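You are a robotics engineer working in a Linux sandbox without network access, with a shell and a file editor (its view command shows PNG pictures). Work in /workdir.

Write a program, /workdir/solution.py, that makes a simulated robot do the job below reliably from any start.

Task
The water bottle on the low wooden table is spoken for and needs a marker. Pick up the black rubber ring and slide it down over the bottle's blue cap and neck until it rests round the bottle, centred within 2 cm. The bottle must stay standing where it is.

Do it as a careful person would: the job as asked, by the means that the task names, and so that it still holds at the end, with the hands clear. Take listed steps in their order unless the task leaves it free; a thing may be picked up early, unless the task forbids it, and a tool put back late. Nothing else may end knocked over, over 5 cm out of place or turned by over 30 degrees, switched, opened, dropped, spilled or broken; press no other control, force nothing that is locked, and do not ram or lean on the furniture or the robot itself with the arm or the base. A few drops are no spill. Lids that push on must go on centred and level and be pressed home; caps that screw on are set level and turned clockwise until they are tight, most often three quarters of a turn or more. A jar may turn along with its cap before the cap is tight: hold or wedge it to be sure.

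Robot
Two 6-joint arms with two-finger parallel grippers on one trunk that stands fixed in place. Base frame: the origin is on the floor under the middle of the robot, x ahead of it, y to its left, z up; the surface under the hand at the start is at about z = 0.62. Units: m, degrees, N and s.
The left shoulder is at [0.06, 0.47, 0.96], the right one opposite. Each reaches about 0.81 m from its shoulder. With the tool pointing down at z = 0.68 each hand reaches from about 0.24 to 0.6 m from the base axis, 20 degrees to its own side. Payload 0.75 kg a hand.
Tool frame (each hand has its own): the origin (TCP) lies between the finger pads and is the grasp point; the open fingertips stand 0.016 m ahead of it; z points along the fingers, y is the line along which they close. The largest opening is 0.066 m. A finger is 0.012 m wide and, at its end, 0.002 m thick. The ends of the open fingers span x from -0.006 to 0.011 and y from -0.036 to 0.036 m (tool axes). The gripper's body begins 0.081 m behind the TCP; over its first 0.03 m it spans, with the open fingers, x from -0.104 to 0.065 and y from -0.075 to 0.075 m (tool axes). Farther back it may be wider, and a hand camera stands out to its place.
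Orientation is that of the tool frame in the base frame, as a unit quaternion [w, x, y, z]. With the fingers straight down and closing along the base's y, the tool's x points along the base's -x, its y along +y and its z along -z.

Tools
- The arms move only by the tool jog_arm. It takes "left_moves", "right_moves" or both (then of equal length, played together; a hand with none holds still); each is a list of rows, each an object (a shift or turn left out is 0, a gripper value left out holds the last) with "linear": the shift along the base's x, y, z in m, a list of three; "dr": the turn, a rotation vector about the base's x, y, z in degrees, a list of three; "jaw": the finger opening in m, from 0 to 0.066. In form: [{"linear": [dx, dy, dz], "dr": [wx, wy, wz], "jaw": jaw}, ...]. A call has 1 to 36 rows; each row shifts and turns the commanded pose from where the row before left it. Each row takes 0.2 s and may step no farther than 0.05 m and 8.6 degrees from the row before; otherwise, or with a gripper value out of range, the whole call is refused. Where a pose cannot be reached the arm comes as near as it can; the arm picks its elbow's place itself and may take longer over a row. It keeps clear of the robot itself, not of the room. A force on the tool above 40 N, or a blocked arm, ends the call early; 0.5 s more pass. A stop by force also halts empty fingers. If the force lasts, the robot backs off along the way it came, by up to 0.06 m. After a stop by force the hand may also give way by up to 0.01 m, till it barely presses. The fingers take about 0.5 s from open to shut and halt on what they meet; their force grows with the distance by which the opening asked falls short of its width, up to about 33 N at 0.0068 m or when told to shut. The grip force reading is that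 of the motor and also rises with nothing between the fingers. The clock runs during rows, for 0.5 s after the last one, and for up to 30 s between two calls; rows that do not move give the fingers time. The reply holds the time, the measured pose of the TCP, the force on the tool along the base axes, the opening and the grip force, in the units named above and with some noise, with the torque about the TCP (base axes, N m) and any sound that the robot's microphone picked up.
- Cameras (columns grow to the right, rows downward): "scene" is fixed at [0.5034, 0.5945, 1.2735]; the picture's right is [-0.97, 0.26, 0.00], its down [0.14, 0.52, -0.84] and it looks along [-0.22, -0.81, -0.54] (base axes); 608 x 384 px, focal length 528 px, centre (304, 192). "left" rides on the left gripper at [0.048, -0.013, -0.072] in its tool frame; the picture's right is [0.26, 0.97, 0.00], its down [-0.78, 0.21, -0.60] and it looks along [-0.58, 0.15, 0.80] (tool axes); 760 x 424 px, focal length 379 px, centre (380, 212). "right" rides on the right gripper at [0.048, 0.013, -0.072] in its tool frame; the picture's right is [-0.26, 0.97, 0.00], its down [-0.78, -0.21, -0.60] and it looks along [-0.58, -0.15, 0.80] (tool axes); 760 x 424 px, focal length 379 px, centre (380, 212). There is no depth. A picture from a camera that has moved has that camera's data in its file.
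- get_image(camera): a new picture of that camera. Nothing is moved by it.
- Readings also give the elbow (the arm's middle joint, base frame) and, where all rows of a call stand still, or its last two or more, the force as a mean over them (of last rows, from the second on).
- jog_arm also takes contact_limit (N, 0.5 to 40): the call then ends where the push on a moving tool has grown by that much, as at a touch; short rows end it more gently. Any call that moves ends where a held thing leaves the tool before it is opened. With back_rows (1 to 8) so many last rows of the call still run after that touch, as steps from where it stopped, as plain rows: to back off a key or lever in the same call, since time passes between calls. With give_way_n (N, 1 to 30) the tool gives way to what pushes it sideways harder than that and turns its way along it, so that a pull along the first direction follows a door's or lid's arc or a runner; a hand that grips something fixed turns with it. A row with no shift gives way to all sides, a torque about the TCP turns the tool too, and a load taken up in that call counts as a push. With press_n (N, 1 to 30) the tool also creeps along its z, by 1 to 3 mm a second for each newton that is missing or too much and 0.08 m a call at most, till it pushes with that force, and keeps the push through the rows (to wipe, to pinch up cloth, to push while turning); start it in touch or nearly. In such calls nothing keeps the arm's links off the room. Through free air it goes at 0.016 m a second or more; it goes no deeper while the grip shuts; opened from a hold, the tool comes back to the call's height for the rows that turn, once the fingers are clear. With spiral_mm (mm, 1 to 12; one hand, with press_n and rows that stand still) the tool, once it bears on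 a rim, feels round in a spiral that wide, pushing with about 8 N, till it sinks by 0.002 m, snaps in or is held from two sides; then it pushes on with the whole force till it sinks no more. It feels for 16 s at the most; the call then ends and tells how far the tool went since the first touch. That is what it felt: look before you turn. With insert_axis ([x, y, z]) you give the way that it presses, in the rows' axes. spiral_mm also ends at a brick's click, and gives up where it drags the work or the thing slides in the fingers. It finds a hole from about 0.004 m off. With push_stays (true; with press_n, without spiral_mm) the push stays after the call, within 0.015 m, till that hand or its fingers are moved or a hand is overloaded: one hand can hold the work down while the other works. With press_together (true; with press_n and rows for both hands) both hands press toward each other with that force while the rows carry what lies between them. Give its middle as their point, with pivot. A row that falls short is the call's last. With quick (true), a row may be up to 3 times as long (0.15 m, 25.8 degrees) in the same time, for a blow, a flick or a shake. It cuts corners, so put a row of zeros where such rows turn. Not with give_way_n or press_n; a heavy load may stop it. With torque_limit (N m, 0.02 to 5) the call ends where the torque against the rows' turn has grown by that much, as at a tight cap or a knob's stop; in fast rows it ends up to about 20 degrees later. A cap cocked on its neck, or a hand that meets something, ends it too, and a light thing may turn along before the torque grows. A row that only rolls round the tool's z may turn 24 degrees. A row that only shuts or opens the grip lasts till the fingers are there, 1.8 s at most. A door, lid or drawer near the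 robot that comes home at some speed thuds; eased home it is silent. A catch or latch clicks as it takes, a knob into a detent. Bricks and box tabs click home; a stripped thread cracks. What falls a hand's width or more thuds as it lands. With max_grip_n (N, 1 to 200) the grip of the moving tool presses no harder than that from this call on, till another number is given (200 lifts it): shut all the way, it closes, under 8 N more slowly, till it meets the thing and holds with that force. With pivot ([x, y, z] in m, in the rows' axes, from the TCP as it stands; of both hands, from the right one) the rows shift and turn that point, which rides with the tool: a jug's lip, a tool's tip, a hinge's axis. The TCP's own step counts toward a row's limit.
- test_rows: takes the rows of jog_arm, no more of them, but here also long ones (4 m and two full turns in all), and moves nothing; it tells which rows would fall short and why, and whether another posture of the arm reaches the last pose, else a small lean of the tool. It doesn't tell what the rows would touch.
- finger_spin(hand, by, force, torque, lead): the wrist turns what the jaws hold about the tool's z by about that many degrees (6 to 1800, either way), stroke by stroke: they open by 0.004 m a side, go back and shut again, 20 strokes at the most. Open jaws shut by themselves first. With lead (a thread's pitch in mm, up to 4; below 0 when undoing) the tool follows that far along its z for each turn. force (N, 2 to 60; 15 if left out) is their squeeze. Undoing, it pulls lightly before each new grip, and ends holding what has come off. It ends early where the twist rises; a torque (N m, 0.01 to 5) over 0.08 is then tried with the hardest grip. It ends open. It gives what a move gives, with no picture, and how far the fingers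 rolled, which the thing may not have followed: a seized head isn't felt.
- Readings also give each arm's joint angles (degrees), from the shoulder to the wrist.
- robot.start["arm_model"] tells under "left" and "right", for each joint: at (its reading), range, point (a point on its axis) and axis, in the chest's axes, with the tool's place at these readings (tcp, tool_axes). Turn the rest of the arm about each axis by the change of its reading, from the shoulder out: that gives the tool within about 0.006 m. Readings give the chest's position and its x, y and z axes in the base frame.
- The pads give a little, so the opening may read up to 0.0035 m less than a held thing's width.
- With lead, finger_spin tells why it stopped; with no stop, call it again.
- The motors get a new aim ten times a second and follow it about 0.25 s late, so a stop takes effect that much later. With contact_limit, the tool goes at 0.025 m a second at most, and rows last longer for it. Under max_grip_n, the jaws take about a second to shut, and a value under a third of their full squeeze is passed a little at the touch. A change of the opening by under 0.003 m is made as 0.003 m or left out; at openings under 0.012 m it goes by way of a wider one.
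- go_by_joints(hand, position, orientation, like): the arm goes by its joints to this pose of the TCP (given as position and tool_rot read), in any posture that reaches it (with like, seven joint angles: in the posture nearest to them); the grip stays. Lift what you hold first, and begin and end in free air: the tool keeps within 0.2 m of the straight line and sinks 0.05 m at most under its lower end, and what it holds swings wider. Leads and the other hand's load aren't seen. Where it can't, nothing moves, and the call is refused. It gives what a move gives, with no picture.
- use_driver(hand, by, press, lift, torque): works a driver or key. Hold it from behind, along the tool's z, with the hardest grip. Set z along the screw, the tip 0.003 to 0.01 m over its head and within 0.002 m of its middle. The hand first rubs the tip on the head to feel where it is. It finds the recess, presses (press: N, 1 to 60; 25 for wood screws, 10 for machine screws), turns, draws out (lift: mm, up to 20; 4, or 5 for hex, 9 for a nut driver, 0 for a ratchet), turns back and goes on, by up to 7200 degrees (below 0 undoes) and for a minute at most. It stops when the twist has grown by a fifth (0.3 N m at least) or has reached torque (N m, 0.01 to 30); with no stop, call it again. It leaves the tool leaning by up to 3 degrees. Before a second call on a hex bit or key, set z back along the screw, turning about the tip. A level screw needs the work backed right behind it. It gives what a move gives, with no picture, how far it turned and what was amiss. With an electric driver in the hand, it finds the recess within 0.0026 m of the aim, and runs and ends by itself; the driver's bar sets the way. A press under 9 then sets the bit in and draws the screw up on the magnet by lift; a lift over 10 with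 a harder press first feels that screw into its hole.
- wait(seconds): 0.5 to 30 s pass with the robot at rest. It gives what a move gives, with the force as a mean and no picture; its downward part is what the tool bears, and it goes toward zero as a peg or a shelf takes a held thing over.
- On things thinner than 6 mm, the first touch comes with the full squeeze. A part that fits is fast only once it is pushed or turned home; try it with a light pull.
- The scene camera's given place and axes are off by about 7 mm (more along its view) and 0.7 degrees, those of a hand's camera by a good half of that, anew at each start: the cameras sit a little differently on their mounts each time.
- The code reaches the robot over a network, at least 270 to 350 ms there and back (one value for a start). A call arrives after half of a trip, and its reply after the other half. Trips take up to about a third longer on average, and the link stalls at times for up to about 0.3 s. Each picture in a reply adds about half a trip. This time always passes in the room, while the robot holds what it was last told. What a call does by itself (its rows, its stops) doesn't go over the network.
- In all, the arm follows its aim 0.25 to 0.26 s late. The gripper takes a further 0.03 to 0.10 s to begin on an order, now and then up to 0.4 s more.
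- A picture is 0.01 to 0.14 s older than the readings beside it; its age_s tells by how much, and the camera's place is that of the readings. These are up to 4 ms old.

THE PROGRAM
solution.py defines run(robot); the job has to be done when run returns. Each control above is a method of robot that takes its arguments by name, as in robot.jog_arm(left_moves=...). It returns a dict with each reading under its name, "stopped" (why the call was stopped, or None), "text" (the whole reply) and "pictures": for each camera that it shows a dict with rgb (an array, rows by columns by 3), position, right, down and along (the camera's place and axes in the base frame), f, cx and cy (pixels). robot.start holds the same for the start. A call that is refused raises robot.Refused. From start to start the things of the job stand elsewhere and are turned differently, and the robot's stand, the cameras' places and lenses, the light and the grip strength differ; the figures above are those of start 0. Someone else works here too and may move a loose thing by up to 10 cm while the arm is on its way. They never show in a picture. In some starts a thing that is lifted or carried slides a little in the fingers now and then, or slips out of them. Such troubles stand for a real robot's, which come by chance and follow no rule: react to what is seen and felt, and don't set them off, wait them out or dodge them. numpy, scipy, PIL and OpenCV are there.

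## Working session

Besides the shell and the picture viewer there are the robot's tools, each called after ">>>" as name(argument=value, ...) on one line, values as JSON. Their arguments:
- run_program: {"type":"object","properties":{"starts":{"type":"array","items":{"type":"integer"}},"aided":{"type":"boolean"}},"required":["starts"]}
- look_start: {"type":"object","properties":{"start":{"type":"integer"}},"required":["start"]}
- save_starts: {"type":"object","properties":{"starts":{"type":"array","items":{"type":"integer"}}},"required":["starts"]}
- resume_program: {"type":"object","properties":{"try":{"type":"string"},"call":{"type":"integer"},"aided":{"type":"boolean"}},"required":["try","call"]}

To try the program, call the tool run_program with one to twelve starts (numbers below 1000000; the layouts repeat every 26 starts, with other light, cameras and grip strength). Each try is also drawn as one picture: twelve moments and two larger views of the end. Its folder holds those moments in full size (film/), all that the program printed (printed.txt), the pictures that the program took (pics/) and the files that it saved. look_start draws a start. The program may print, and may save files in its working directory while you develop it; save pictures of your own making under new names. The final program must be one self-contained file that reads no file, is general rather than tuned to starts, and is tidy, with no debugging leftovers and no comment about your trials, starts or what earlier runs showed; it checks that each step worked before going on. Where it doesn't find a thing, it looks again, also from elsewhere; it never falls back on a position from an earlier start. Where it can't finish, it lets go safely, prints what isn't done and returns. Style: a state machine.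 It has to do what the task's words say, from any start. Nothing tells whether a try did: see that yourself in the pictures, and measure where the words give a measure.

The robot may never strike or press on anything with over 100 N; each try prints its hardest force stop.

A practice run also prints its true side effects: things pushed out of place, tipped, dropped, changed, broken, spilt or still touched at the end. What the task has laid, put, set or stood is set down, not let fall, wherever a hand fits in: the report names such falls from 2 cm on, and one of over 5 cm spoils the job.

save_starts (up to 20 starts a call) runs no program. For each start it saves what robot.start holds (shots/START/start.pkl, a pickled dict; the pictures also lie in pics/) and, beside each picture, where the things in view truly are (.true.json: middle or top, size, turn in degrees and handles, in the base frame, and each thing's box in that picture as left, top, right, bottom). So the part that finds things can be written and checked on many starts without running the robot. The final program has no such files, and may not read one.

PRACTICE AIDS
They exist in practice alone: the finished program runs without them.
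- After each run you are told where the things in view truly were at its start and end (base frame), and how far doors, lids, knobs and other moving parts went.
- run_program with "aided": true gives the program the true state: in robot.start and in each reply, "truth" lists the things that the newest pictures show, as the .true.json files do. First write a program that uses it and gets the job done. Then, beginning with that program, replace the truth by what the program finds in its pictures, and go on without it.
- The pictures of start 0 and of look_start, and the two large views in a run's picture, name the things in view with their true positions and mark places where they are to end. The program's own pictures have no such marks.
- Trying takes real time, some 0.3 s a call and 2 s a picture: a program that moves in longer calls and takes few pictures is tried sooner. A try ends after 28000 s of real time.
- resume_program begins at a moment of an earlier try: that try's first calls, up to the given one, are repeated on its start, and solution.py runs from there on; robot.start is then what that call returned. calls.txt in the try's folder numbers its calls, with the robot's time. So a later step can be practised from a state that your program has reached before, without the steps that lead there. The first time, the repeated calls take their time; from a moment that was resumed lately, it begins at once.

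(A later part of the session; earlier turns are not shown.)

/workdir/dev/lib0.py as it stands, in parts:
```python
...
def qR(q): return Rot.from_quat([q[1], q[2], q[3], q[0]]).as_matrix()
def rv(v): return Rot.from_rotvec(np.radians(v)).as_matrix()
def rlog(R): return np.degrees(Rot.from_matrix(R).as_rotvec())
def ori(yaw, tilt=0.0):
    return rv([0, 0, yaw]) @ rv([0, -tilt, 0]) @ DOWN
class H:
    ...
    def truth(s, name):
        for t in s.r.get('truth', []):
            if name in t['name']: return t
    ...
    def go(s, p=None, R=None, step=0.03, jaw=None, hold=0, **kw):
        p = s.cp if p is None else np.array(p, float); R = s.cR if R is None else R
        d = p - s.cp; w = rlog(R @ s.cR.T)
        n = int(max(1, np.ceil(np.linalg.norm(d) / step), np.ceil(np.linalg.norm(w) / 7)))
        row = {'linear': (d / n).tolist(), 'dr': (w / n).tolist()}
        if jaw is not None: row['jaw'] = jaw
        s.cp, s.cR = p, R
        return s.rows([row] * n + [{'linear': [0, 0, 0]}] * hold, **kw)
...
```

View /workdir/dev/m.png

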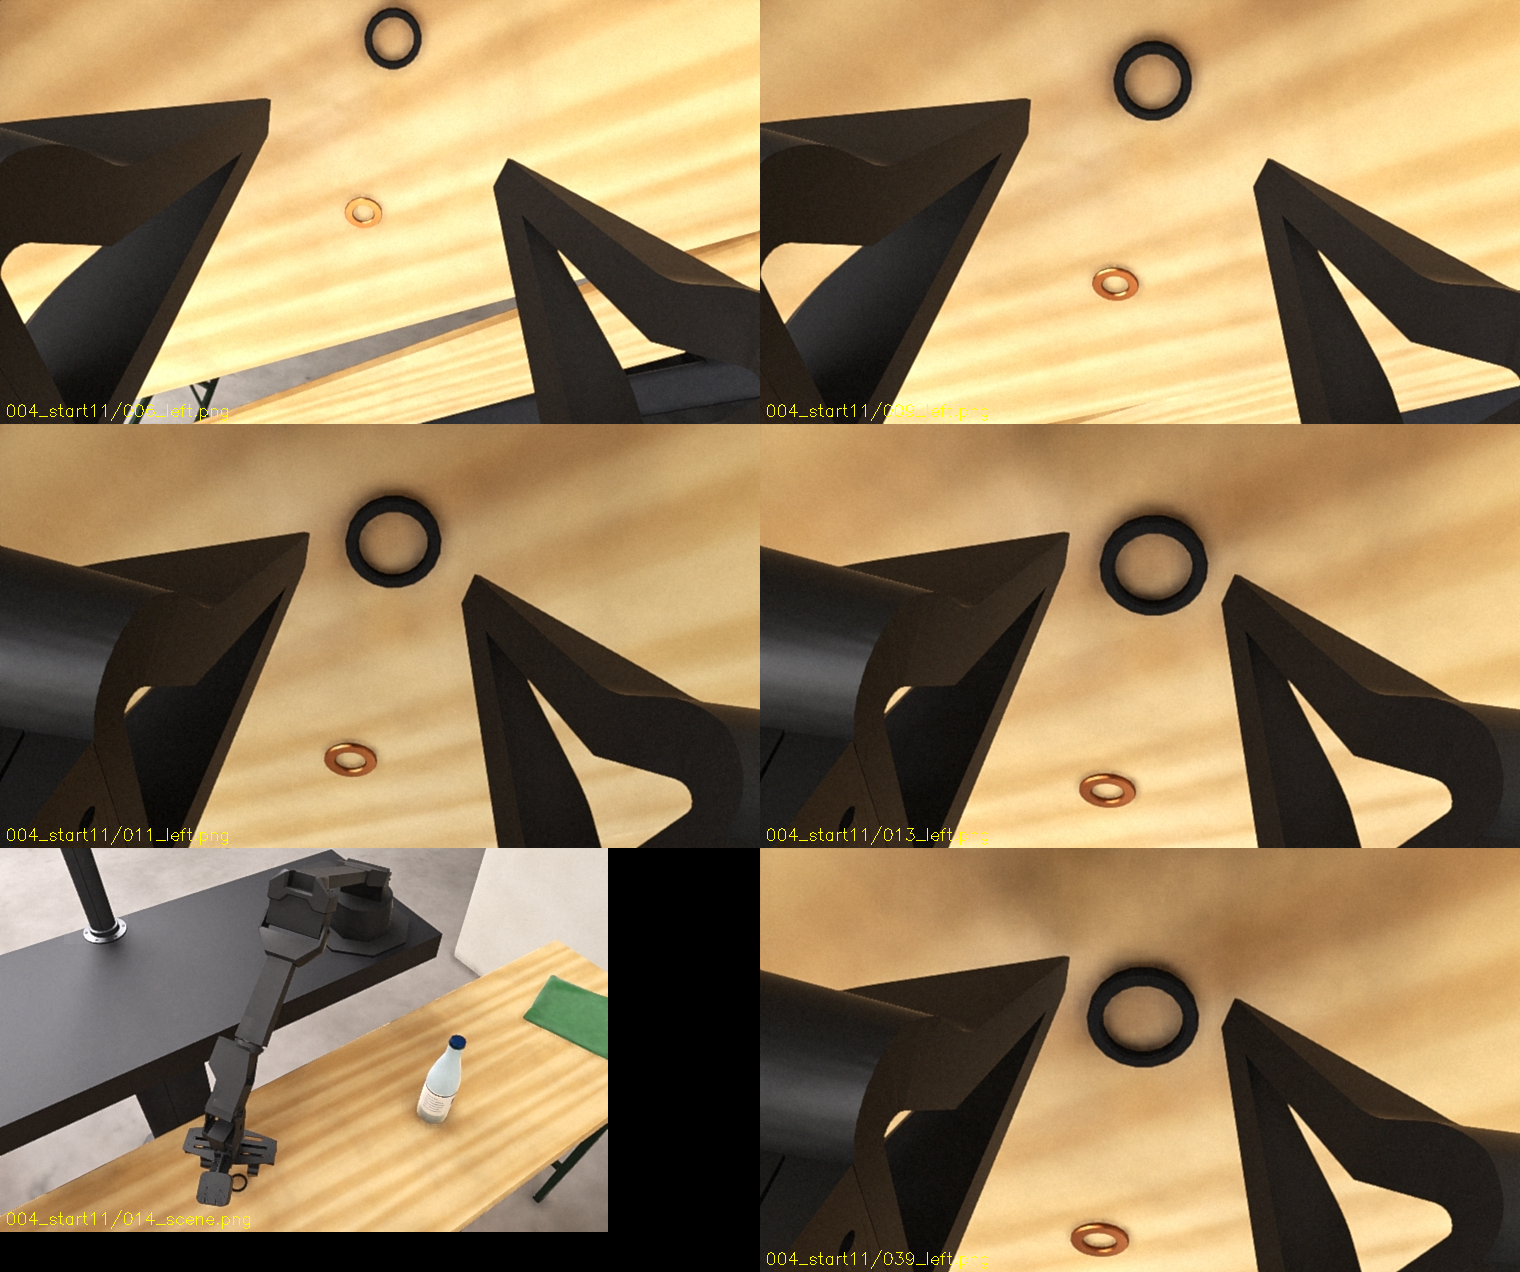

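```bash
cd /workdir; python3 -c "
import cv2,numpy as np
im=cv2.imread('runs/004_start11/pics/039_left.png')[80:250,280:500]
im=(255*(im/255.)**0.5).astype('uint8')
cv2.imwrite('dev/z.png',cv2.resize(im,None,fx=6,fy=6,interpolation=cv2.INTER_CUBIC))"; cat runs/004_start11/pics/039_left.json
```

```text
{"position": [0.2944, 0.0374, 0.7224], "right": [0.4236, 0.9057, 0.0179], "down": [0.7357, -0.3556, 0.5764], "along": [0.5284, -0.231, -0.817], "f": 379.1, "cx": 380.0, "cy": 212.0, "age_s": 0.1}
```

View /workdir/dev/z.png

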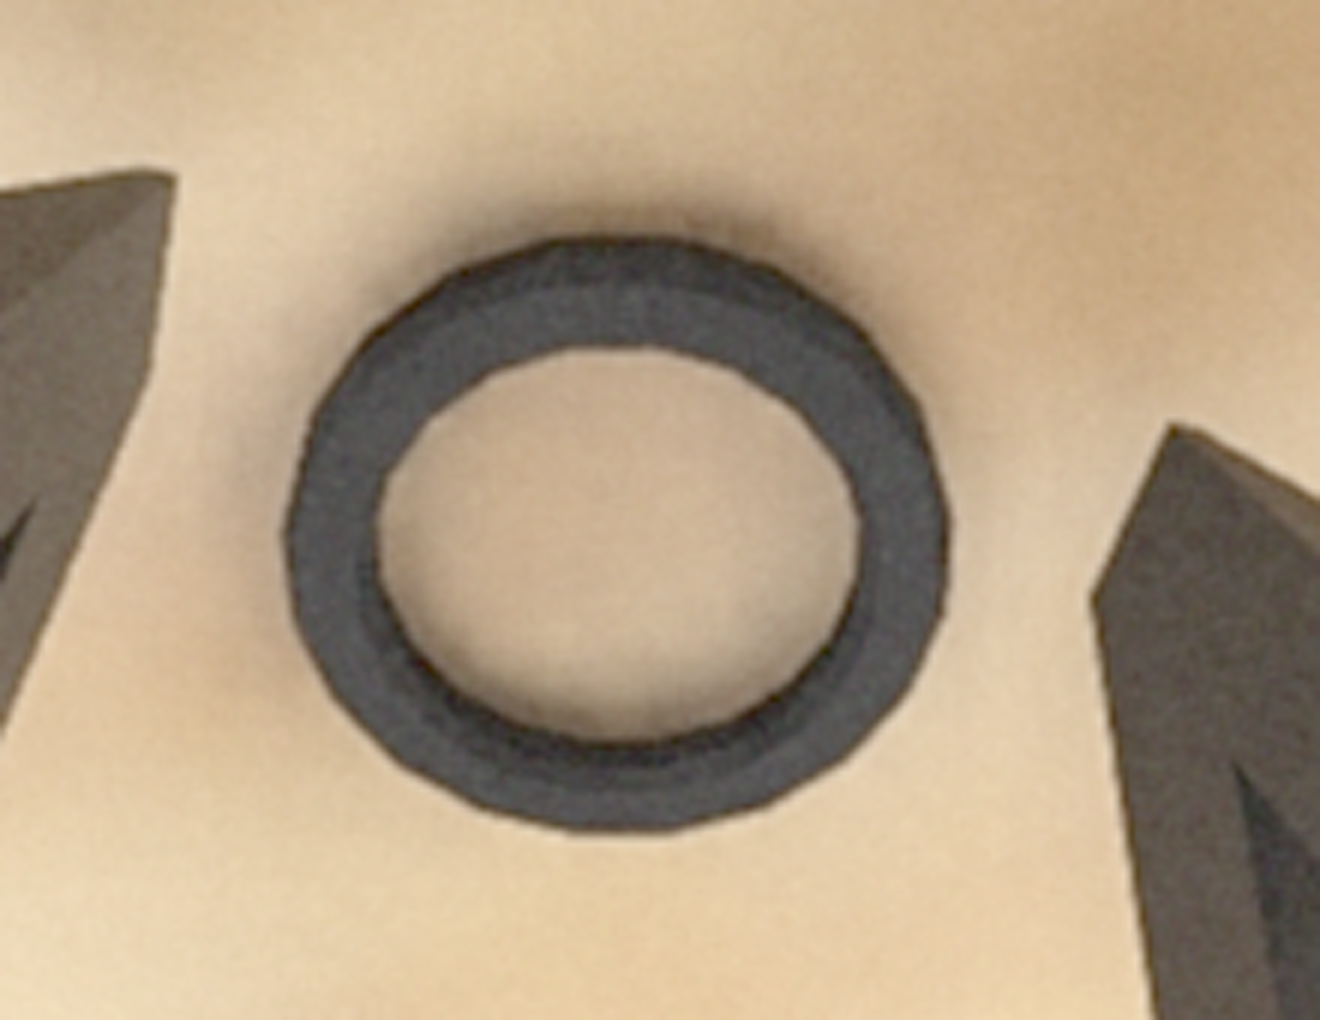

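```bash
cd /workdir; cat >> dev/lib0.py <<'E'

def Rx(a): c, s = np.cos(a), np.sin(a); return np.array([[1,0,0],[0,c,-s],[0,s,c]])
def Ry(a): c, s = np.cos(a), np.sin(a); return np.array([[c,0,s],[0,1,0],[-s,0,c]])
def Rz(a): c, s = np.cos(a), np.sin(a); return np.array([[c,-s,0],[s,c,0],[0,0,1]])
class Kin:
    """q = pan, upper arm from vertical, elbow, roll, pitch, twist (radians)"""
    F = np.array([[0,0,1.],[0,1,0],[-1,0,0]])
    def __init__(s, start, side):
        m = start['arm_model'][side]
        P = np.array(m['point']); s.sh = P[1] + start['chest position']
        s.l1 = np.linalg.norm(P[3]-P[1]); s.l2 = np.linalg.norm(P[5]-P[3]); s.l3 = np.linalg.norm(m['tcp']-P[5])
    def fk(s, q):
        A = Rz(q[0]); e = s.sh + A @ Ry(q[1]) @ [0,0,s.l1]
        B = A @ Ry(q[1]+q[2]-np.pi/2); w = e + B[:,0]*s.l2
        R = B @ Rx(q[3]) @ Ry(q[4]) @ Rx(q[5]) @ s.F
        return w + R[:,2]*s.l3, R
    def ik(s, p, R):
        w = p - R[:,2]*s.l3 - s.sh
        d = np.linalg.norm(w)
        c = (d*d - s.l1**2 - s.l2**2)/(2*s.l1*s.l2)
        if abs(c) > 1: return None
        q2 = np.arccos(c); q0 = np.arctan2(w[1], w[0])
        q1 = np.arctan2(np.hypot(w[0], w[1]), w[2]) - np.arctan2(s.l2*np.sin(q2), s.l1+s.l2*c)
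        M = (Rz(q0) @ Ry(q1+q2-np.pi/2)).T @ R @ s.F.T
        return np.array([q0,q1,q2,np.arctan2(M[1,0],-M[2,0]),np.arccos(M[0,0]),np.arctan2(M[0,1],M[0,2])])
E
cat > dev/t.py <<'E'
exec(open('dev/lib0.py').read())
for s in [0,3,11]:
  d=pickle.load(open(f'shots/{s}/start.pkl','rb'))
  for side in ['left','right']:
    k=Kin(d,side); p=np.array(d[side+'_position']); R=qR(d[side+'_tool_rot'])
    q=k.ik(p,R); print(k.l1,k.l2,k.l3,np.degrees(q).round(2), d['arm_model'][side]['at'], k.fk(q)[0]-p, rlog(k.fk(q)[1]@R.T))
    pc=d['pictures'][side]; Rc=np.array([pc['right'],pc['down'],pc['along']]).T
    print('   ',R.T@(pc['position']-p), (R.T@Rc).T.ravel())
E
python3 dev/t.py
cat > dev/e2.py <<'E'
def run(robot):
    o = H(robot, 'right')
    o.go([0.35,-0.42,1.02], ori(0))
    h = H(robot, 'left'); h.r = o.r
    k = Kin(robot.start, 'left')
    def qm():
        return k.ik(h.p, h.R)
    def show(tag):
        print(tag, 'cmd', np.degrees(k.ik(h.cp,h.cR)).round(2), 'lag', np.degrees(k.ik(h.cp,h.cR)-qm()).round(2), 'q', np.degrees(qm()).round(2), h.r['left_ft_force'], h.r['stopped'])
    h.go([0.346,0.05,0.95], ori(-40)); show('a')
    for P in ([0.346,0.005,0.70],[0.35,0.25,0.95]):
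        h.go(P, ori(-40)); show('b')
        q0 = k.ik(h.cp,h.cR); q=q0.copy()
        sg = np.array([1,1,-1,1,1,1.])
        for sgn,n,st in ((1,7,0.4),(-1,10,0.4),(1,10,0.4),(-1,1,4),(1,1,4)):
            for i in range(n):
                q = q + sgn*np.radians(st)*sg
                p,R = k.fk(q); h.go(p,R); show('%+d'%sgn)
        h.go(hold=10); show('hold')
        h.go([0.346,0.05,0.95]); show('up')
E
cat dev/lib0.py dev/e2.py > solution.py
```

```text
0.3057910561151192 0.30007694013369307 0.19971534743228922 [-41.38  22.27  74.8    0.04  83.57 -41.27] [41.4, 11.04, 0.0, 86.05, -0.07, 83.63, 41.29] [ 0.  0. -0.] [ 0.  0. -0.]
    [ 0.0503 -0.0133 -0.0734] [ 0.2574  0.9663 -0.0011 -0.7755  0.2058 -0.5968 -0.5764  0.1545  0.8024]
0.30589038886503117 0.2999656813703861 0.1997146714690736 [50.94 22.98 63.97  0.07 93.7  50.83] [50.93, 11.85, 0.0, 75.01, 0.02, 93.85, 50.82] [ 0. -0.  0.] [ 0. -0. -0.]
    [ 0.0486  0.0136 -0.0709] [-0.2563  0.9666  0.0015 -0.7754 -0.2047 -0.5973 -0.577  -0.1542  0.802 ]
0.3058696454373987 0.29995769701742947 0.19981924331755435 [-60.54  29.56  51.94   0.04  99.27 -60.65] [60.56, 18.43, 0.0, 63.01, -0.03, 99.39, 60.57] [0. 0. 0.] [0. 0. 0.]
    [ 0.0498 -0.0133 -0.0738] [ 0.2552  0.9669 -0.0008 -0.7756  0.2042 -0.5971 -0.5773  0.1529  0.8021]
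0.305811625024295 0.3000126830652331 0.1997146714690736 [41.87 23.89 72.12 -0.04 84.64 41.76] [41.88, 12.62, 0.0, 83.43, -0.09, 84.65, 41.78] [0. 0. 0.] [-0.  0. -0.]
    [ 0.0487  0.0135 -0.0708] [-0.257   0.9664  0.001  -0.7748 -0.2053 -0.598  -0.5777 -0.1543  0.8016]
0.30581878621170416 0.29999418327694294 0.1997062592909897 [-14.7  -10.04  99.24   0.02  91.16 -14.7 ] [14.72, -21.2, 0.0, 110.42, -0.03, 91.26, 14.7] [0. 0. 0.] [-0. -0.  0.]
    [ 0.0498 -0.0135 -0.0734] [ 0.2569  0.9664 -0.0002 -0.7756  0.2061 -0.5967 -0.5765  0.1535  0.8026]
0.30582174546621105 0.2999971333196369 0.1997254866059913 [58.21 59.06 24.19 -0.03 97.67 58.21] [58.2, 47.82, 0.0, 35.43, 0.04, 97.69, 58.12] [-0.  0.  0.] [ 0. -0.  0.]
    [ 0.0489  0.0132 -0.071 ] [-0.2546  0.9671 -0.0005 -0.7757 -0.2045 -0.597  -0.5774 -0.1516  0.8022]
```

>>> run_program(starts=[11], aided=true)

```text
start 11: the program ran to its end; ended at 88 s after 66 calls; force stops 0; side effects: none; picture: runs/005_start11/film.png
truly, at the start (base frame, m): rubber sealing ring middle [0.346, 0.005, 0.623], turned 155.0 degrees; water bottle middle [0.42, 0.41, 0.733], turned 156.0 degrees; copper washer middle [0.46, -0.076, 0.622], turned 90.0 degrees
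truly, at the end (base frame, m): rubber sealing ring middle [0.346, 0.005, 0.623], turned 155.0 degrees; water bottle middle [0.42, 0.41, 0.733], turned 156.0 degrees; copper washer middle [0.46, -0.076, 0.622], turned 90.0 degrees
6.29  95.73  -0.65  68.75   2.26] [14.9, -9.8, 1.1] None
-1 cmd [-38.38  14.53  95.91  -1.2   68.36   1.62] lag [-0.34 -1.5  -0.08 -0.03  0.01 -0.55] q [-38.04  16.03  95.99  -1.17  68.35   2.16] [14.3, -9.2, 0.6] None
+1 cmd [-37.98  14.93  95.51  -0.8   68.76   2.02] lag [ 0.06 -1.07 -0.49  0.21  0.47 -0.09] q [-38.04  16.    96.01  -1.01  68.29   2.1 ] [8.3, -7.3, -2.0] None
+1 cmd [-37.58  15.33  95.11  -0.4   69.16   2.42] lag [-0.18 -0.7  -0.82  0.68  0.59 -0.45] q [-37.41  16.03  95.93  -1.08  68.57   2.87] [0.1, -1.3, -5.4] None
+1 cmd [-37.18  15.73  94.71  -0.    69.56   2.82] lag [ 0.03 -0.34 -1.14  0.41  0.64  0.  ] q [-37.22  16.07  95.85  -0.41  68.92   2.81] [-6.2, 3.8, -7.1] None
+1 cmd [-36.78  16.13  94.31   0.4   69.96   3.22] lag [ 0.06  0.08 -1.03  0.33  0.37  0.21] q [-36.85  16.05  95.34   0.07  69.59   3.01] [-10.7, 6.6, -5.1] None
+1 cmd [-36.38  16.53  93.91   0.8   70.36   3.62] lag [ 0.14  0.45 -1.16  0.19  0.63 -0.03] q [-36.53  16.08  95.08   0.61  69.73   3.64] [-11.2, 6.8, -3.1] None
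+1 cmd [-35.98  16.93  93.51   1.2   70.76   4.02] lag [-0.15  0.67 -1.17  0.61  0.71 -0.33] q [-35.84  16.26  94.68   0.59  70.05   4.34] [-12.0, 8.3, -2.9] None
+1 cmd [-35.58  17.33  93.11   1.6   71.16   4.42] lag [-0.17  0.56 -1.12  0.54  0.58 -0.19] q [-35.41  16.77  94.23   1.06  70.58   4.61] [-13.0, 7.8, -3.8] None
+1 cmd [-35.18  17.73  92.71   2.    71.56   4.82] lag [-0.14  0.63 -1.08  0.49  0.65 -0.48] q [-35.04  17.09  93.79   1.51  70.91   5.3 ] [-12.4, 7.2, -4.1] None
+1 cmd [-34.78  18.13  92.31   2.4   71.96   5.22] lag [-0.06  0.57 -1.1   0.42  0.55 -0.25] q [-34.72  17.55  93.41   1.98  71.41   5.47] [-12.6, 7.3, -2.1] None
+1 cmd [-34.38  18.53  91.91   2.8   72.36   5.62] lag [-0.01  0.78 -1.3   0.37  0.72 -0.05] q [-34.38  17.75  93.21   2.43  71.64   5.66] [-12.7, 7.3, -4.2] None
-1 cmd [-38.38  14.53  95.91  -1.2   68.36   1.62] lag [-0.63 -1.47 -0.04  0.12 -0.14 -0.85] q [-37.75  16.    95.95  -1.32  68.51   2.47] [14.3, -9.9, 0.3] None
+1 cmd [-34.38  18.53  91.91   2.8   72.36   5.62] lag [-0.04  0.76 -1.22  0.39  0.55 -0.24] q [-34.35  17.77  93.13   2.41  71.81   5.85] [-12.3, 8.6, -3.9] None
hold cmd [-34.38  18.53  91.91   2.8   72.36   5.62] lag [-0.21  0.43 -0.81  0.36  0.12 -0.41] q [-34.17  18.1   92.72   2.44  72.24   6.03] [-11.5, 5.9, -3.1] None
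up cmd [-56.31  46.37  47.81   1.44  89.4  -15.46] lag [-0.38  0.8  -2.25 -0.03  1.16 -0.44] q [-55.93  45.57  50.05   1.47  88.24 -15.02] [-12.8, 20.5, -4.8] None
```

```bash
cd /workdir; cat runs/005_start11/printed.txt | head -48
```

```text
a cmd [-55.75  43.35  52.92   0.    83.73 -15.75] lag [-0.24  0.55 -1.42  0.2   0.59  0.33] q [-55.51  42.8   54.34  -0.2   83.14 -16.08] [-11.9, 17.6, -4.9] None
b cmd [-58.41  71.61  49.92   0.    58.47 -18.41] lag [-0.22  0.72 -2.04  0.08  0.5  -0.14] q [-58.18  70.89  51.95  -0.08  57.98 -18.27] [-10.1, 18.0, 7.1] None
+1 cmd [-58.01  72.01  49.52   0.4   58.87 -18.01] lag [ 0.22  0.53 -1.98  0.1   1.06  0.15] q [-58.23  71.48  51.5    0.3   57.81 -18.15] [-12.3, 19.2, 6.7] None
+1 cmd [-57.61  72.41  49.12   0.8   59.27 -17.61] lag [ 0.23  0.67 -2.24  0.08  1.47  0.12] q [-57.84  71.74  51.36   0.72  57.8  -17.73] [-12.4, 19.1, 7.5] None
+1 cmd [-57.21  72.81  48.72   1.2   59.67 -17.21] lag [ 0.19  0.72 -2.2   0.21  1.32  0.22] q [-57.39  72.09  50.92   0.99  58.35 -17.43] [-13.2, 18.7, 7.3] None
+1 cmd [-56.81  73.21  48.32   1.6   60.07 -16.81] lag [ 0.1   0.66 -2.24  0.43  1.44 -0.38] q [-56.91  72.55  50.56   1.17  58.64 -16.42] [-12.9, 19.1, 6.1] None
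+1 cmd [-56.41  73.61  47.92   2.    60.47 -16.41] lag [ 0.08  0.8  -2.34  0.36  1.37 -0.06] q [-56.48  72.81  50.26   1.64  59.1  -16.35] [-13.4, 20.0, 8.5] None
+1 cmd [-56.01  74.01  47.52   2.4   60.87 -16.01] lag [ 0.23  0.63 -2.13  0.07  1.17  0.2 ] q [-56.24  73.38  49.65   2.33  59.7  -16.2 ] [-13.1, 19.5, 7.2] None
+1 cmd [-55.61  74.41  47.12   2.8   61.27 -15.61] lag [ 0.14  0.72 -2.32  0.39  1.37  0.29] q [-55.75  73.69  49.44   2.41  59.9  -15.9 ] [-14.3, 19.7, 7.0] None
-1 cmd [-56.01  74.01  47.52   2.4   60.87 -16.01] lag [-0.11  0.17 -1.7  -0.41  0.77 -0.16] q [-55.9   73.84  49.21   2.81  60.1  -15.85] [-11.2, 19.6, 6.2] None
-1 cmd [-56.41  73.61  47.92   2.    60.47 -16.41] lag [-0.12 -0.17 -1.4  -0.32  0.84 -0.01] q [-56.29  73.78  49.32   2.32  59.63 -16.4 ] [7.0, -9.7, -0.9] None
-1 cmd [-56.81  73.21  48.32   1.6   60.07 -16.81] lag [-0.11 -0.58 -1.18 -0.38  0.82 -0.17] q [-56.69  73.79  49.5    1.98  59.25 -16.63] [6.4, -9.3, -1.7] None
-1 cmd [-57.21  72.81  48.72   1.2   59.67 -17.21] lag [-0.26 -1.02 -0.91  0.01  0.65 -0.23] q [-56.94  73.83  49.63   1.19  59.02 -16.98] [9.8, -13.9, -3.6] None
-1 cmd [-57.61  72.41  49.12   0.8   59.27 -17.61] lag [-0.06 -1.37 -0.78 -0.36  0.46 -0.04] q [-57.55  73.78  49.9    1.16  58.81 -17.57] [10.6, -15.1, -5.6] None
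-1 cmd [-58.01  72.01  49.52   0.4   58.87 -18.01] lag [-0.11 -1.75 -1.05 -0.25  0.73  0.11] q [-57.9   73.76  50.56   0.65  58.15 -18.12] [12.4, -17.8, -8.8] None
-1 cmd [-58.41  71.61  49.92   0.    58.47 -18.41] lag [-0.13 -2.17 -1.1  -0.26  0.76 -0.12] q [-58.28  73.78  51.01   0.26  57.71 -18.28] [3.0, -5.2, -7.6] None
-1 cmd [-58.81  71.21  50.32  -0.4   58.07 -18.81] lag [-0.14 -2.08 -1.29 -0.29  0.84  0.03] q [-58.67  73.3   51.6   -0.11  57.23 -18.84] [14.0, -21.7, -12.0] None
-1 cmd [-59.21  70.81  50.72  -0.8   57.67 -19.21] lag [-0.12 -2.27 -0.95 -0.25  0.58 -0.2 ] q [-59.08  73.08  51.67  -0.55  57.09 -19.  ] [13.2, -21.9, -11.3] None
-1 cmd [-59.61  70.41  51.12  -1.2   57.27 -19.61] lag [-0.08 -2.23 -1.04 -0.37  0.7   0.05] q [-59.52  72.64  52.15  -0.83  56.57 -19.65] [11.8, -17.3, -11.2] None
+1 cmd [-59.21  70.81  50.72  -0.8   57.67 -19.21] lag [ 0.29 -1.84 -1.39 -0.08  0.99  0.37] q [-59.5   72.65  52.11  -0.72  56.68 -19.58] [1.7, -3.3, -7.5] None
+1 cmd [-58.81  71.21  50.32  -0.4   58.07 -18.81] lag [ 0.24 -1.39 -1.88  0.11  1.44  0.43] q [-59.04  72.6   52.2   -0.51  56.63 -19.24] [5.3, -11.4, -7.8] None
+1 cmd [-58.41  71.61  49.92   0.    58.47 -18.41] lag [ 0.18 -0.95 -2.08  0.15  1.22  0.11] q [-58.59  72.56  52.    -0.15  57.25 -18.52] [-3.5, 5.3, -3.0] None
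+1 cmd [-58.01  72.01  49.52   0.4   58.87 -18.01] lag [ 0.19 -0.6  -2.18  0.13  1.25  0.46] q [-58.2   72.61  51.7    0.27  57.62 -18.47] [-7.3, 10.6, 0.0] None
+1 cmd [-57.61  72.41  49.12   0.8   59.27 -17.61] lag [ 0.31 -0.18 -2.58 -0.06  1.69  0.4 ] q [-57.92  72.59  51.7    0.86  57.58 -18.01] [-6.6, 10.3, 1.2] None
+1 cmd [-57.21  72.81  48.72   1.2   59.67 -17.21] lag [ 0.16  0.2  -2.47  0.43  1.68  0.23] q [-57.36  72.61  51.19   0.77  57.99 -17.43] [-6.2, 7.5, 1.7] None
+1 cmd [-56.81  73.21  48.32   1.6   60.07 -16.81] lag [ 0.15  0.43 -1.91  0.3   1.1  -0.02] q [-56.95  72.78  50.22   1.3   58.97 -16.78] [-12.3, 17.5, 6.7] None
+1 cmd [-56.41  73.61  47.92   2.    60.47 -16.41] lag [ 0.24  0.4  -1.66  0.06  0.89  0.4 ] q [-56.64  73.21  49.58   1.94  59.59 -16.81] [-13.4, 20.0, 7.6] None
+1 cmd [-56.01  74.01  47.52   2.4   60.87 -16.01] lag [ 0.19  0.66 -2.03  0.18  1.11 -0.01] q [-56.19  73.35  49.55   2.22  59.76 -15.99] [-13.9, 17.9, 7.6] None
+1 cmd [-55.61  74.41  47.12   2.8   61.27 -15.61] lag [ 0.13  0.79 -2.25  0.23  1.41  0.11] q [-55.74  73.62  49.37   2.57  59.86 -15.72] [-12.6, 17.7, 7.5] None
-1 cmd [-59.61  70.41  51.12  -1.2   57.27 -19.61] lag [-0.27 -2.2  -0.99 -0.19  0.6  -0.35] q [-59.34  72.61  52.11  -1.01  56.67 -19.25] [13.0, -22.7, -11.1] None
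+1 cmd [-55.61  74.41  47.12   2.8   61.27 -15.61] lag [ 0.04  0.55 -1.99  0.49  1.29 -0.12] q [-55.64  73.86  49.11   2.31  59.99 -15.48] [-13.1, 19.8, 7.5] None
hold cmd [-55.61  74.41  47.12   2.8   61.27 -15.61] lag [ 0.01  0.39 -1.69  0.06  0.87 -0.19] q [-55.61  74.02  48.8    2.74  60.41 -15.41] [-7.3, 9.2, 6.2] None
up cmd [-56.69  45.7   48.97   2.4   88.15 -15.42] lag [-0.13 -2.26 -1.39 -0.12  0.96  0.12] q [-56.56  47.96  50.36   2.52  87.19 -15.54] [0.5, 1.0, -9.3] None
b cmd [-37.18  15.73  94.71   0.    69.56   2.82] lag [-0.08 -1.67  0.04  0.27  0.03 -0.42] q [-37.1   17.4   94.67  -0.27  69.54   3.24] [12.3, -11.4, -0.1] None
+1 cmd [-36.78  16.13  94.31   0.4   69.96   3.22] lag [-0.07 -0.99 -0.6   0.65  0.39 -0.4 ] q [-36.72  17.12  94.91  -0.25  69.57   3.62] [2.3, -3.1, -6.1] None
+1 cmd [-36.38  16.53  93.91   0.8   70.36   3.62] lag [ 0.01 -0.65 -0.78  0.41  0.22 -0.09] q [-36.4   17.18  94.7    0.39  70.14   3.7 ] [-4.3, 2.7, -5.7] None
+1 cmd [-35.98  16.93  93.51   1.2   70.76   4.02] lag [-0.   -0.15 -1.22  0.34  0.79 -0.29] q [-35.98  17.08  94.73   0.86  69.97   4.31] [-7.4, 4.8, -5.6] None
+1 cmd [-35.58  17.33  93.11   1.6   71.16   4.42] lag [-0.13  0.22 -1.33  0.64  0.8  -0.39] q [-35.45  17.11  94.44   0.96  70.36   4.81] [-9.5, 5.6, -5.3] None
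+1 cmd [-35.18  17.73  92.71   2.    71.56   4.82] lag [-0.09  0.59 -1.07  0.56  0.45 -0.2 ] q [-35.09  17.14  93.78   1.44  71.11   5.02] [-12.7, 7.9, -4.0] None
+1 cmd [-34.78  18.13  92.31   2.4   71.96   5.22] lag [ 0.04  0.59 -1.04  0.51  0.6   0.03] q [-34.82  17.54  93.35   1.89  71.36   5.18] [-12.9, 8.8, -3.9] None
+1 cmd [-34.38  18.53  91.91   2.8   72.36   5.62] lag [-0.03  0.5  -1.03  0.42  0.52 -0.34] q [-34.36  18.03  92.94   2.38  71.84   5.96] [-12.7, 8.6, -3.7] None
-1 cmd [-34.78  18.13  92.31   2.4   71.96   5.22] lag [-0.32  0.13 -0.57  0.03  0.03 -0.64] q [-34.47  18.    92.88   2.37  71.93   5.85] [-2.7, 3.9, 1.5] None
-1 cmd [-35.18  17.73  92.71   2.    71.56   4.82] lag [-0.34 -0.35 -0.09 -0.09  0.02 -0.28] q [-34.84  18.08  92.8    2.09  71.54   5.1 ] [4.6, -2.2, 3.1] None
-1 cmd [-35.58  17.33  93.11   1.6   71.16   4.42] lag [-0.31 -0.72 -0.13 -0.09 -0.   -0.33] q [-35.28  18.05  93.24   1.69  71.16   4.74] [10.3, -6.2, 2.9] None
-1 cmd [-35.98  16.93  93.51   1.2   70.76   4.02] lag [-0.4  -1.19  0.08  0.02 -0.14 -0.59] q [-35.58  18.12  93.43   1.18  70.9    4.61] [12.0, -7.0, 0.9] None
-1 cmd [-36.38  16.53  93.91   0.8   70.36   3.62] lag [-0.33 -1.5  -0.04  0.02 -0.13 -0.81] q [-36.05  18.03  93.95   0.78  70.49   4.42] [14.6, -9.3, -0.6] None
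-1 cmd [-36.78  16.13  94.31   0.4   69.96   3.22] lag [-0.23 -1.76  0.17 -0.3  -0.24 -0.22] q [-36.55  17.89  94.14   0.7   70.2    3.44] [14.9, -8.8, -0.8] None
-1 cmd [-37.18  15.73  94.71  -0.    69.56   2.82] lag [-0.45 -1.58  0.15  0.14 -0.21 -0.63] q [-36.74  17.31  94.56  -0.14  69.77   3.45] [14.4, -8.8, -0.5] None
```

```bash
cd /workdir; cat >> dev/lib0.py <<'E'

from scipy.optimize import least_squares
from scipy import ndimage as ndi
class S(H):
    def __init__(s, robot, side):
        super().__init__(robot, side)
        s.k = Kin(robot.start0 if hasattr(robot,'start0') else START, side)
        s.sg = np.array([-1,1,1,-1,1,-1.]) if side=='left' else np.ones(6)
        s.qc = s.q.copy()
        s.cp, s.cR = s.k.fk(s.qc)
        s.mid = np.radians([0,-0.75,-1.0,0,0.6,0]); s.half = np.radians([0.15,1.25,0.55,0.25,0.3,0.2])
        s.dir = np.zeros(6)
    @property
    def qraw(s):
        a = np.array(s.r[s.side+'_joint angles'])[[0,1,3,4,5,6]]*s.sg + [0,11.23,-11.23,0,0,0]
        return np.radians(a)
    @property
    def q(s):
        q = s.qraw; p,_ = s.k.fk(q)
        J = np.array([(s.k.fk(q+1e-5*e)[0]-p)/1e-5 for e in np.eye(6)]).T
        return q + J.T @ np.linalg.solve(J@J.T + 0.01*np.eye(3), s.p-p)
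    def pose(s): return s.k.fk(s.q)
    def goq(s, qc, **kw):
        p,R = s.k.fk(qc); q0 = s.q
        s.go(p,R,**kw); s.qc = qc
        q = s.q; d = q-q0; lag = qc-q
        moved = np.abs(d) > np.radians(0.15)
        s.dir = np.where(moved, np.sign(d), s.dir)
        s.mid = np.where(moved, lag - np.sign(d)*s.half, s.mid)
    def step(s, p, R, **kw):
        qt = s.k.ik(np.array(p), R); q = s.q; e = qt-q
        lag = s.qc - q
        want = s.mid + np.sign(e)*s.half
        want = np.where(np.sign(e)*(lag-want) > 0, lag, want)
        qc = np.where(np.abs(e) > np.radians(0.04), qt + want, s.qc)
        s.goq(qc, **kw)
    def servo(s, p, R, n=4, tol=0.0004, **kw):
        for i in range(n):
            s.step(p, R, **kw)
            pp, RR = s.pose()
            print('   servo', ((p-pp)*1000).round(2), rlog(R@RR.T).round(2), 'lag', np.degrees(s.qc-s.q).round(2), s.r[s.side+'_ft_force'], s.r['stopped'])
            if np.linalg.norm(p-pp) < tol: break

def camR(pic): return np.array([pic['right'], pic['down'], pic['along']]).T
def rays(pic, uv):
    uv = np.atleast_2d(uv)
    return np.c_[(uv[:,0]+0.5-pic['cx'])/pic['f'], (uv[:,1]+0.5-pic['cy'])/pic['f'], np.ones(len(uv))]
E
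python3 - <<'E'
import pickle
d=pickle.load(open('/workdir/shots/11/start.pkl','rb'))
open('/workdir/dev/lib0.py','a').write("START = "+repr({'arm_model':d['arm_model'],'chest position':[0,0,0.96]})+"\n")
E
cat > dev/t.py <<'E'
exec(open('dev/lib0.py').read())
def load(f):
    p=json.load(open(f+'.json')); p={k:np.array(v) for k,v in p.items()}; p['rgb']=cv2.imread(f+'.png')[:,:,::-1].copy(); return p
def ringfit(pic, uv0):
    g = pic['rgb'][:,:,0].astype(np.float32)
    lab,n = ndi.label(g<80)
    best=min(range(1,n+1), key=lambda i: np.linalg.norm(np.array(ndi.center_of_mass(lab==i))[::-1]-uv0) if (lab==i).sum()>200 else 1e9)
    m=(lab==best); ys,xs=np.nonzero(m); c=np.array([xs.mean(),ys.mean()]); 
    out=[];inn=[]
    for a in np.linspace(0,2*np.pi,120,endpoint=False):
        r=np.arange(0,90,0.1); d=np.array([np.cos(a),np.sin(a)]); P=c+r[:,None]*d
        mm=ndi.map_coordinates(m.astype(float),P.T[::-1],order=1)>0.5; v=ndi.map_coordinates(g,P.T[::-1],order=1)
        i0,i1=np.nonzero(mm)[0][[0,-1]]
        for i,sg,L in ((i0,-1,inn),(i1,1,out)):
            w=v[i-sg*25:i+sg*35:sg]; th=(w[0]+w[-1])/2; j=np.argmax(w>th); L.append(P[i-sg*25+sg*j])
    ro,ri=rays(pic,np.array(out)),rays(pic,np.array(inn))
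    Rc=camR(pic); n0=Rc.T@[0,0,1]
    def res(x):
        n=Rot.from_rotvec([x[3],x[4],0]).apply(n0); C=x[:3]
        def rad(r,h):
            X=r*((C@n+h)/(r@n))[:,None]-C-h*n; return X
        a,b=rad(ro,.0025),rad(ro,-.0025); d=b-a; t=np.clip(-(a*d).sum(1)/(d*d).sum(1),0,1)
        e1=np.linalg.norm(a+t[:,None]*d,axis=1)-0.018
        e2=np.maximum(np.linalg.norm(rad(ri,.0025),axis=1),np.linalg.norm(rad(ri,-.0025),axis=1))-x[5]
        return np.r_[e1,e2]*1000
    z=0.018*pic['f']/np.linalg.norm(np.array(out)-c,axis=1).max()
    f=least_squares(res,np.r_[rays(pic,c)[0]*z,0,0,0.013],x_scale=[.001]*3+[.02,.02,.001])
    x=f.x; n=Rot.from_rotvec([x[3],x[4],0]).apply(n0)
    print('cam',x[:3]*1000,'base',pic['position']+Rc@x[:3],'n',np.degrees(Rc@n)[:2],'ri',x[5],'rms',f.fun.std())
for f,uv in (('006',(393,38)),('009',(393,80)),('011',(393,116)),('013',(393,140)),('039',(383,168))):
    pic=load(f'runs/004_start11/pics/{f}_left'); ringfit(pic,np.array(uv))
Y=np.array([0.2569,0.2061,0.1535]); Y=np.array([0.9664,0.2061,0.1535])
for a,b in (((309.3,109.3),(475.7,150.5)),((305,141),(462,179.5))):
    ra,rb=rays(pic,np.array(a))[0],rays(pic,np.array(b))[0]
    l,r,_,_=np.linalg.lstsq(np.c_[-ra,rb],Y*0.0461,rcond=None); print((ra*l[0]+rb*l[1])/2*1000,r)
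Rt=np.array([[0.2569,0.9664,-0.0002],[-0.7756,0.2061,-0.5967],[-0.5765,0.1535,0.8026]])
print(Rt@(np.array([0,0,.016])-[0.0498,-0.0135,-0.0734])*1000)
E
python3 dev/t.py
```

```text
cam [   8.3737 -110.3042  242.6804] base [0.3507 0.0192 0.609 ] n [-0.1754 -2.5443] ri 0.013379155375318415 rms 0.11821016558037924
cam [  5.9528 -60.5759 177.8675] base [0.351  0.0163 0.6107] n [-0.255  -2.1498] ri 0.013453624030304088 rms 0.1481452967269594
cam [  5.1456 -35.2053 145.945 ] base [0.3512 0.015  0.6117] n [ 0.113  -3.5748] ri 0.013455310101467983 rms 0.2503109566092203
cam [  4.7158 -23.0085 128.7429] base [0.3511 0.0145 0.6128] n [ 1.497  -3.9655] ri 0.013374393195722175 rms 0.37989373459832415
cam [  1.0911 -13.2751 123.7571] base [0.3505 0.0145 0.6137] n [ 1.0326 -4.0995] ri 0.01308483442557962 rms 0.43120318425056675
[  4.2379 -21.5422 100.9735] [0.]
[  1.8691 -14.304  107.1472] [0.]
[  0.2349 -11.9378 102.5344]
```

```bash
cd /workdir; python3 -c "import matplotlib; print(matplotlib.__version__)"; sed -i 's/^    print(.cam.,x\[:3\].*/&\n    print(f.fun[:120:5].round(2)); print(f.fun[120::5].round(2))/' dev/t.py; python3 dev/t.py | tail -9; python3 -c "
import cv2,numpy as np
np.set_printoptions(linewidth=220)
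im=cv2.imread('runs/004_start11/pics/039_left.png')
print(im[105:230,383,2]); print(im[168,320:445,2])"
```

```text
cam [  4.7158 -23.0085 128.7429] base [0.3511 0.0145 0.6128] n [ 1.497  -3.9655] ri 0.013374393195722175 rms 0.37989373459832415
[ 0.02 -0.08 -0.12 -0.19 -0.16 -0.04  0.02  0.07  0.13  0.21  0.21  0.21  0.25  0.04 -0.17 -0.31 -0.2  -0.35 -0.41 -0.26  1.18 -0.06 -0.29 -0.25]
[-0.27 -0.01  0.3   0.66  0.73  0.81 -0.96 -0.91 -0.63 -0.79  0.61  0.35 -0.06 -0.16  0.   -0.07  0.05  0.16  0.08  0.16  0.07  0.04 -0.06 -0.07]
cam [  1.0911 -13.2751 123.7571] base [0.3505 0.0145 0.6137] n [ 1.0326 -4.0995] ri 0.01308483442557962 rms 0.43120318425056675
[-0.12 -0.17 -0.16 -0.12 -0.02  0.05  0.19  0.21  0.27  0.32  0.29  0.18  0.04 -0.02 -0.39 -0.62 -0.45  0.17 -0.48  0.69  0.85 -0.11 -0.65 -0.48]
[-0.16  0.2   0.7   1.04  0.   -0.83 -0.53 -0.67 -0.47 -0.34 -0.47  0.86  0.3  -0.11  0.07 -0.08 -0.06  0.11 -0.07  0.12  0.07 -0.    0.09 -0.03]
[  4.2379 -21.5422 100.9735] [0.]
[  1.8691 -14.304  107.1472] [0.]
[  0.2349 -11.9378 102.5344]
[147 147 151 142 135 134 128 114 105  90  83  78  69  55  29  18  14  13  19  18  18  17  18  22  25  29  26  30  25  31  31  24  37  86 144 155 148 147 150 151 152 153 152 154 158 160 159 156 159 160 163 163 164 162
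 161 159 160 161 164 161 164 166 169 167 166 168 171 168 166 166 167 168 170 169 173 172 167 167 167 165 166 160 154 153 146 139 139 136 129 119 114 107  96  84  77  70  66  56  29  12  14  11  13  21  24  20  22  29
  28  30  29  28  29  49 126 200 208 206 207 206 208 211 208 204 208]
[149 146 145 145 143 138  98  47  22  27  30  29  28  27  28  29  27  28  30  30  28  27  36  69  97 103 105 108 111 114 122 129 130 135 139 143 146 148 150 153 153 158 161 158 160 160 161 163 163 166 164 165 168 165
 168 169 165 164 164 167 169 167 165 167 167 166 164 163 168 168 168 168 166 170 171 172 168 166 169 164 161 161 159 154 154 158 157 156 155 152 150 148 146 141 140 135 132 130 131 129 128 120  86  41  26  24  26  30
  28  28  31  28  31  30  28  25  23  24  75 143 172 171 175 178 179]Traceback (most recent call last):
  File "<string>", line 1, in <module>
    import matplotlib; print(matplotlib.__version__)
    ^^^^^^^^^^^^^^^^^
ModuleNotFoundError: No module named 'matplotlib'
```

```bash
cd /workdir; cat >> dev/lib0.py <<'E'
def ringfit(pic, uv0, n0=None):
    g = pic['rgb'][:,:,0].astype(np.float32)
    lab,n = ndi.label(g<45)
    best=min(range(1,n+1), key=lambda i: np.linalg.norm(np.array(ndi.center_of_mass(lab==i))[::-1]-uv0) if (lab==i).sum()>200 else 1e9)
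    m=(lab==best); ys,xs=np.nonzero(m); c=np.array([xs.mean(),ys.mean()]); 
    out=[];inn=[]
    gs=ndi.gaussian_filter(g,0.6)
    for a in np.linspace(0,2*np.pi,120,endpoint=False):
        r=np.arange(0,90,0.1); d=np.array([np.cos(a),np.sin(a)]); P=c+r[:,None]*d
        mm=ndi.map_coordinates(m.astype(float),P.T[::-1],order=1)>0.5; v=ndi.map_coordinates(gs,P.T[::-1],order=3)
        if not mm.any(): continue
        i0,i1=np.nonzero(mm)[0][[0,-1]]
        dv=np.gradient(v)
        for i,sg,L in ((i0,-1,inn),(i1,1,out)):
            j=np.argmax(sg*dv[i-30:i+30]); L.append(P[i-30+j])
    ro,ri=rays(pic,np.array(out)),rays(pic,np.array(inn))
    Rc=camR(pic); n0=Rc.T@[0,0,1]
    def res(x):
        n=Rot.from_rotvec([x[3],x[4],0]).apply(n0); C=x[:3]
        def rad(r,h):
            X=r*((C@n+h)/(r@n))[:,None]-C-h*n; return X
        a,b=rad(ro,.0025),rad(ro,-.0025); d=b-a; t=np.clip(-(a*d).sum(1)/(d*d).sum(1),0,1)
        e1=np.linalg.norm(a+t[:,None]*d,axis=1)-0.018
        e2=np.maximum(np.linalg.norm(rad(ri,.0025),axis=1),np.linalg.norm(rad(ri,-.0025),axis=1))-x[5]
        return np.r_[e1,e2]*1000
    z=0.018*pic['f']/np.linalg.norm(np.array(out)-c,axis=1).max()
    f=least_squares(res,np.r_[rays(pic,c)[0]*z,0,0,0.013],x_scale=[.001]*3+[.02,.02,.001],loss='soft_l1',f_scale=0.1)
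    x=f.x; n=Rot.from_rotvec([x[3],x[4],0]).apply(n0)
    print('cam',x[:3]*1000,'base',pic['position']+Rc@x[:3],'n',np.degrees(Rc@n)[:2],'ri',x[5],'rms',f.fun.std())
    return x[:3], n
def load(f):
    p=json.load(open(f+'.json')); p={k:np.array(v) for k,v in p.items()}; p['rgb']=cv2.imread(f+'.png')[:,:,::-1].copy(); return p
E
cat > dev/t.py <<'E'
exec(open('dev/lib0.py').read())
for f,uv in (('006',(393,38)),('009',(393,80)),('011',(393,116)),('013',(393,140)),('039',(383,168))):
    pic=load(f'runs/004_start11/pics/{f}_left'); ringfit(pic,np.array(uv))
E
python3 dev/t.py
cat > dev/e3.py <<'E'
TIP=np.array([3.05,-17.9,104.1])/1000
def align(a,b):
    v=np.cross(a,b); return Rot.from_rotvec(v).as_matrix()
def run(robot):
    o = H(robot, 'right')
    o.go([0.35,-0.42,1.02], ori(0))
    h = S(robot, 'left'); h.r = o.r
    ring = np.array(h.truth('ring')['centre']); bot = np.array(h.truth('bottle')['centre'])
    R = ori(-55)
    h.step(np.array([0.346,0.05,0.95]), R, jaw=0.046)
    h.servo(ring+[0,0,0.08], R, n=2)
    for dz in (0.03,0.012,0.006):
        pic = h.pic('left'); Rc = camR(pic)
        C,n = ringfit(pic, np.array([390,120]))
        p,Rn = h.pose(); tip = pic['position']+Rc@TIP; rc = pic['position']+Rc@C; nb = Rc@n
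        if dz>0.02: R = align(-R[:,2], nb)@R
        off = Rn.T@(tip-p)
        print('off',off, 'ring-tip', Rn.T@(rc-tip))
        h.servo(rc+nb*dz-R@off, R)
    pic = h.pic('left'); C,n = ringfit(pic, np.array([390,120]))
    p,Rn = h.pose(); print('ring-tip', Rn.T@camR(pic)@(C-TIP))
    h.servo(rc-nb*0.002-R@off, R, n=2)
    h.pic('left'); h.show('down',True)
    h.go(jaw=0.0, hold=8, max_grip_n=2); h.show('grip',True)
    h.pic('left')
    p,_=h.pose()
    h.servo(p+[0,0,0.03], R, n=1); h.show('lift',True); h.pic('left')
    h.servo(np.array([ring[0],ring[1]+0.1,0.92]), R, n=1); h.show('lift',True); h.pic('left')
    R = rv([0,0,45])@R
    h.servo(np.array([bot[0],bot[1],0.90]), R, n=2); h.pic('left');h.show('over',True); 
    for dz in (0.02,0.012,0.012):
        t=np.array(h.truth('ring')['centre']); p,_=h.pose()
        h.servo(p+np.array([bot[0],bot[1],0.847+dz])-t, R); h.pic('left');h.show('over',True); 
    h.pic('scene')
E
cat dev/lib0.py dev/e3.py > solution.py
```

```text
cam [   8.384  -110.5888  243.461 ] base [0.3509 0.0191 0.6082] n [-0.4711 -2.2385] ri 0.01348403083900734 rms 0.1272188913402597
cam [  5.9484 -60.6021 178.1558] base [0.3512 0.0163 0.6105] n [-0.2911 -1.9741] ri 0.013526516406091062 rms 0.15343386872341203
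cam [  5.1167 -35.2234 146.6571] base [0.3516 0.0148 0.6111] n [ 0.0621 -2.2747] ri 0.013624338477260559 rms 0.18810699132471864
cam [  4.6854 -22.9915 130.3319] base [0.352  0.0141 0.6116] n [ 0.3973 -2.2255] ri 0.013695461220672606 rms 0.1978886800265328
cam [  0.9783 -12.9747 126.1876] base [0.3519 0.0138 0.6118] n [ 0.6896 -2.4686] ri 0.013800612675548437 rms 0.21536499335031137
```

>>> run_program(starts=[11], aided=true)

```text
start 11: the program crashed; ended at 4 s after 1 calls; force stops 0; side effects: none; picture: runs/006_start11/film.png
truly, at the start (base frame, m): rubber sealing ring middle [0.346, 0.005, 0.623], turned 155.0 degrees; water bottle middle [0.42, 0.41, 0.733], turned 156.0 degrees; copper washer middle [0.46, -0.076, 0.622], turned 90.0 degrees
truly, at the end (base frame, m): rubber sealing ring middle [0.346, 0.005, 0.623], turned 155.0 degrees; water bottle middle [0.42, 0.41, 0.733], turned 156.0 degrees
Traceback (most recent call last):
  File "solution.py", line 155, in run
    h = S(robot, 'left'); h.r = o.r
  File "solution.py", line 75, in __init__
    s.k = Kin(robot.start0 if hasattr(robot,'start0') else START, side)
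          ~~~^^^^^^^^^^^^^^^^^^^^^^^^^^^^^^^^^^^^^^^^^^^^^^^^^^^^^^^^^^
  File "solution.py", line 52, in __init__
    m = start['arm_model'][side]
        ~~~~~^^^^^^^^^^^^^
TypeError: 'function' object is not subscriptable
```

```bash
cd /workdir; sed -i "s/robot.start0 if hasattr(robot,'start0') else START/START/" dev/lib0.py; cat dev/lib0.py dev/e3.py > solution.py
```

```text
(no output)
```

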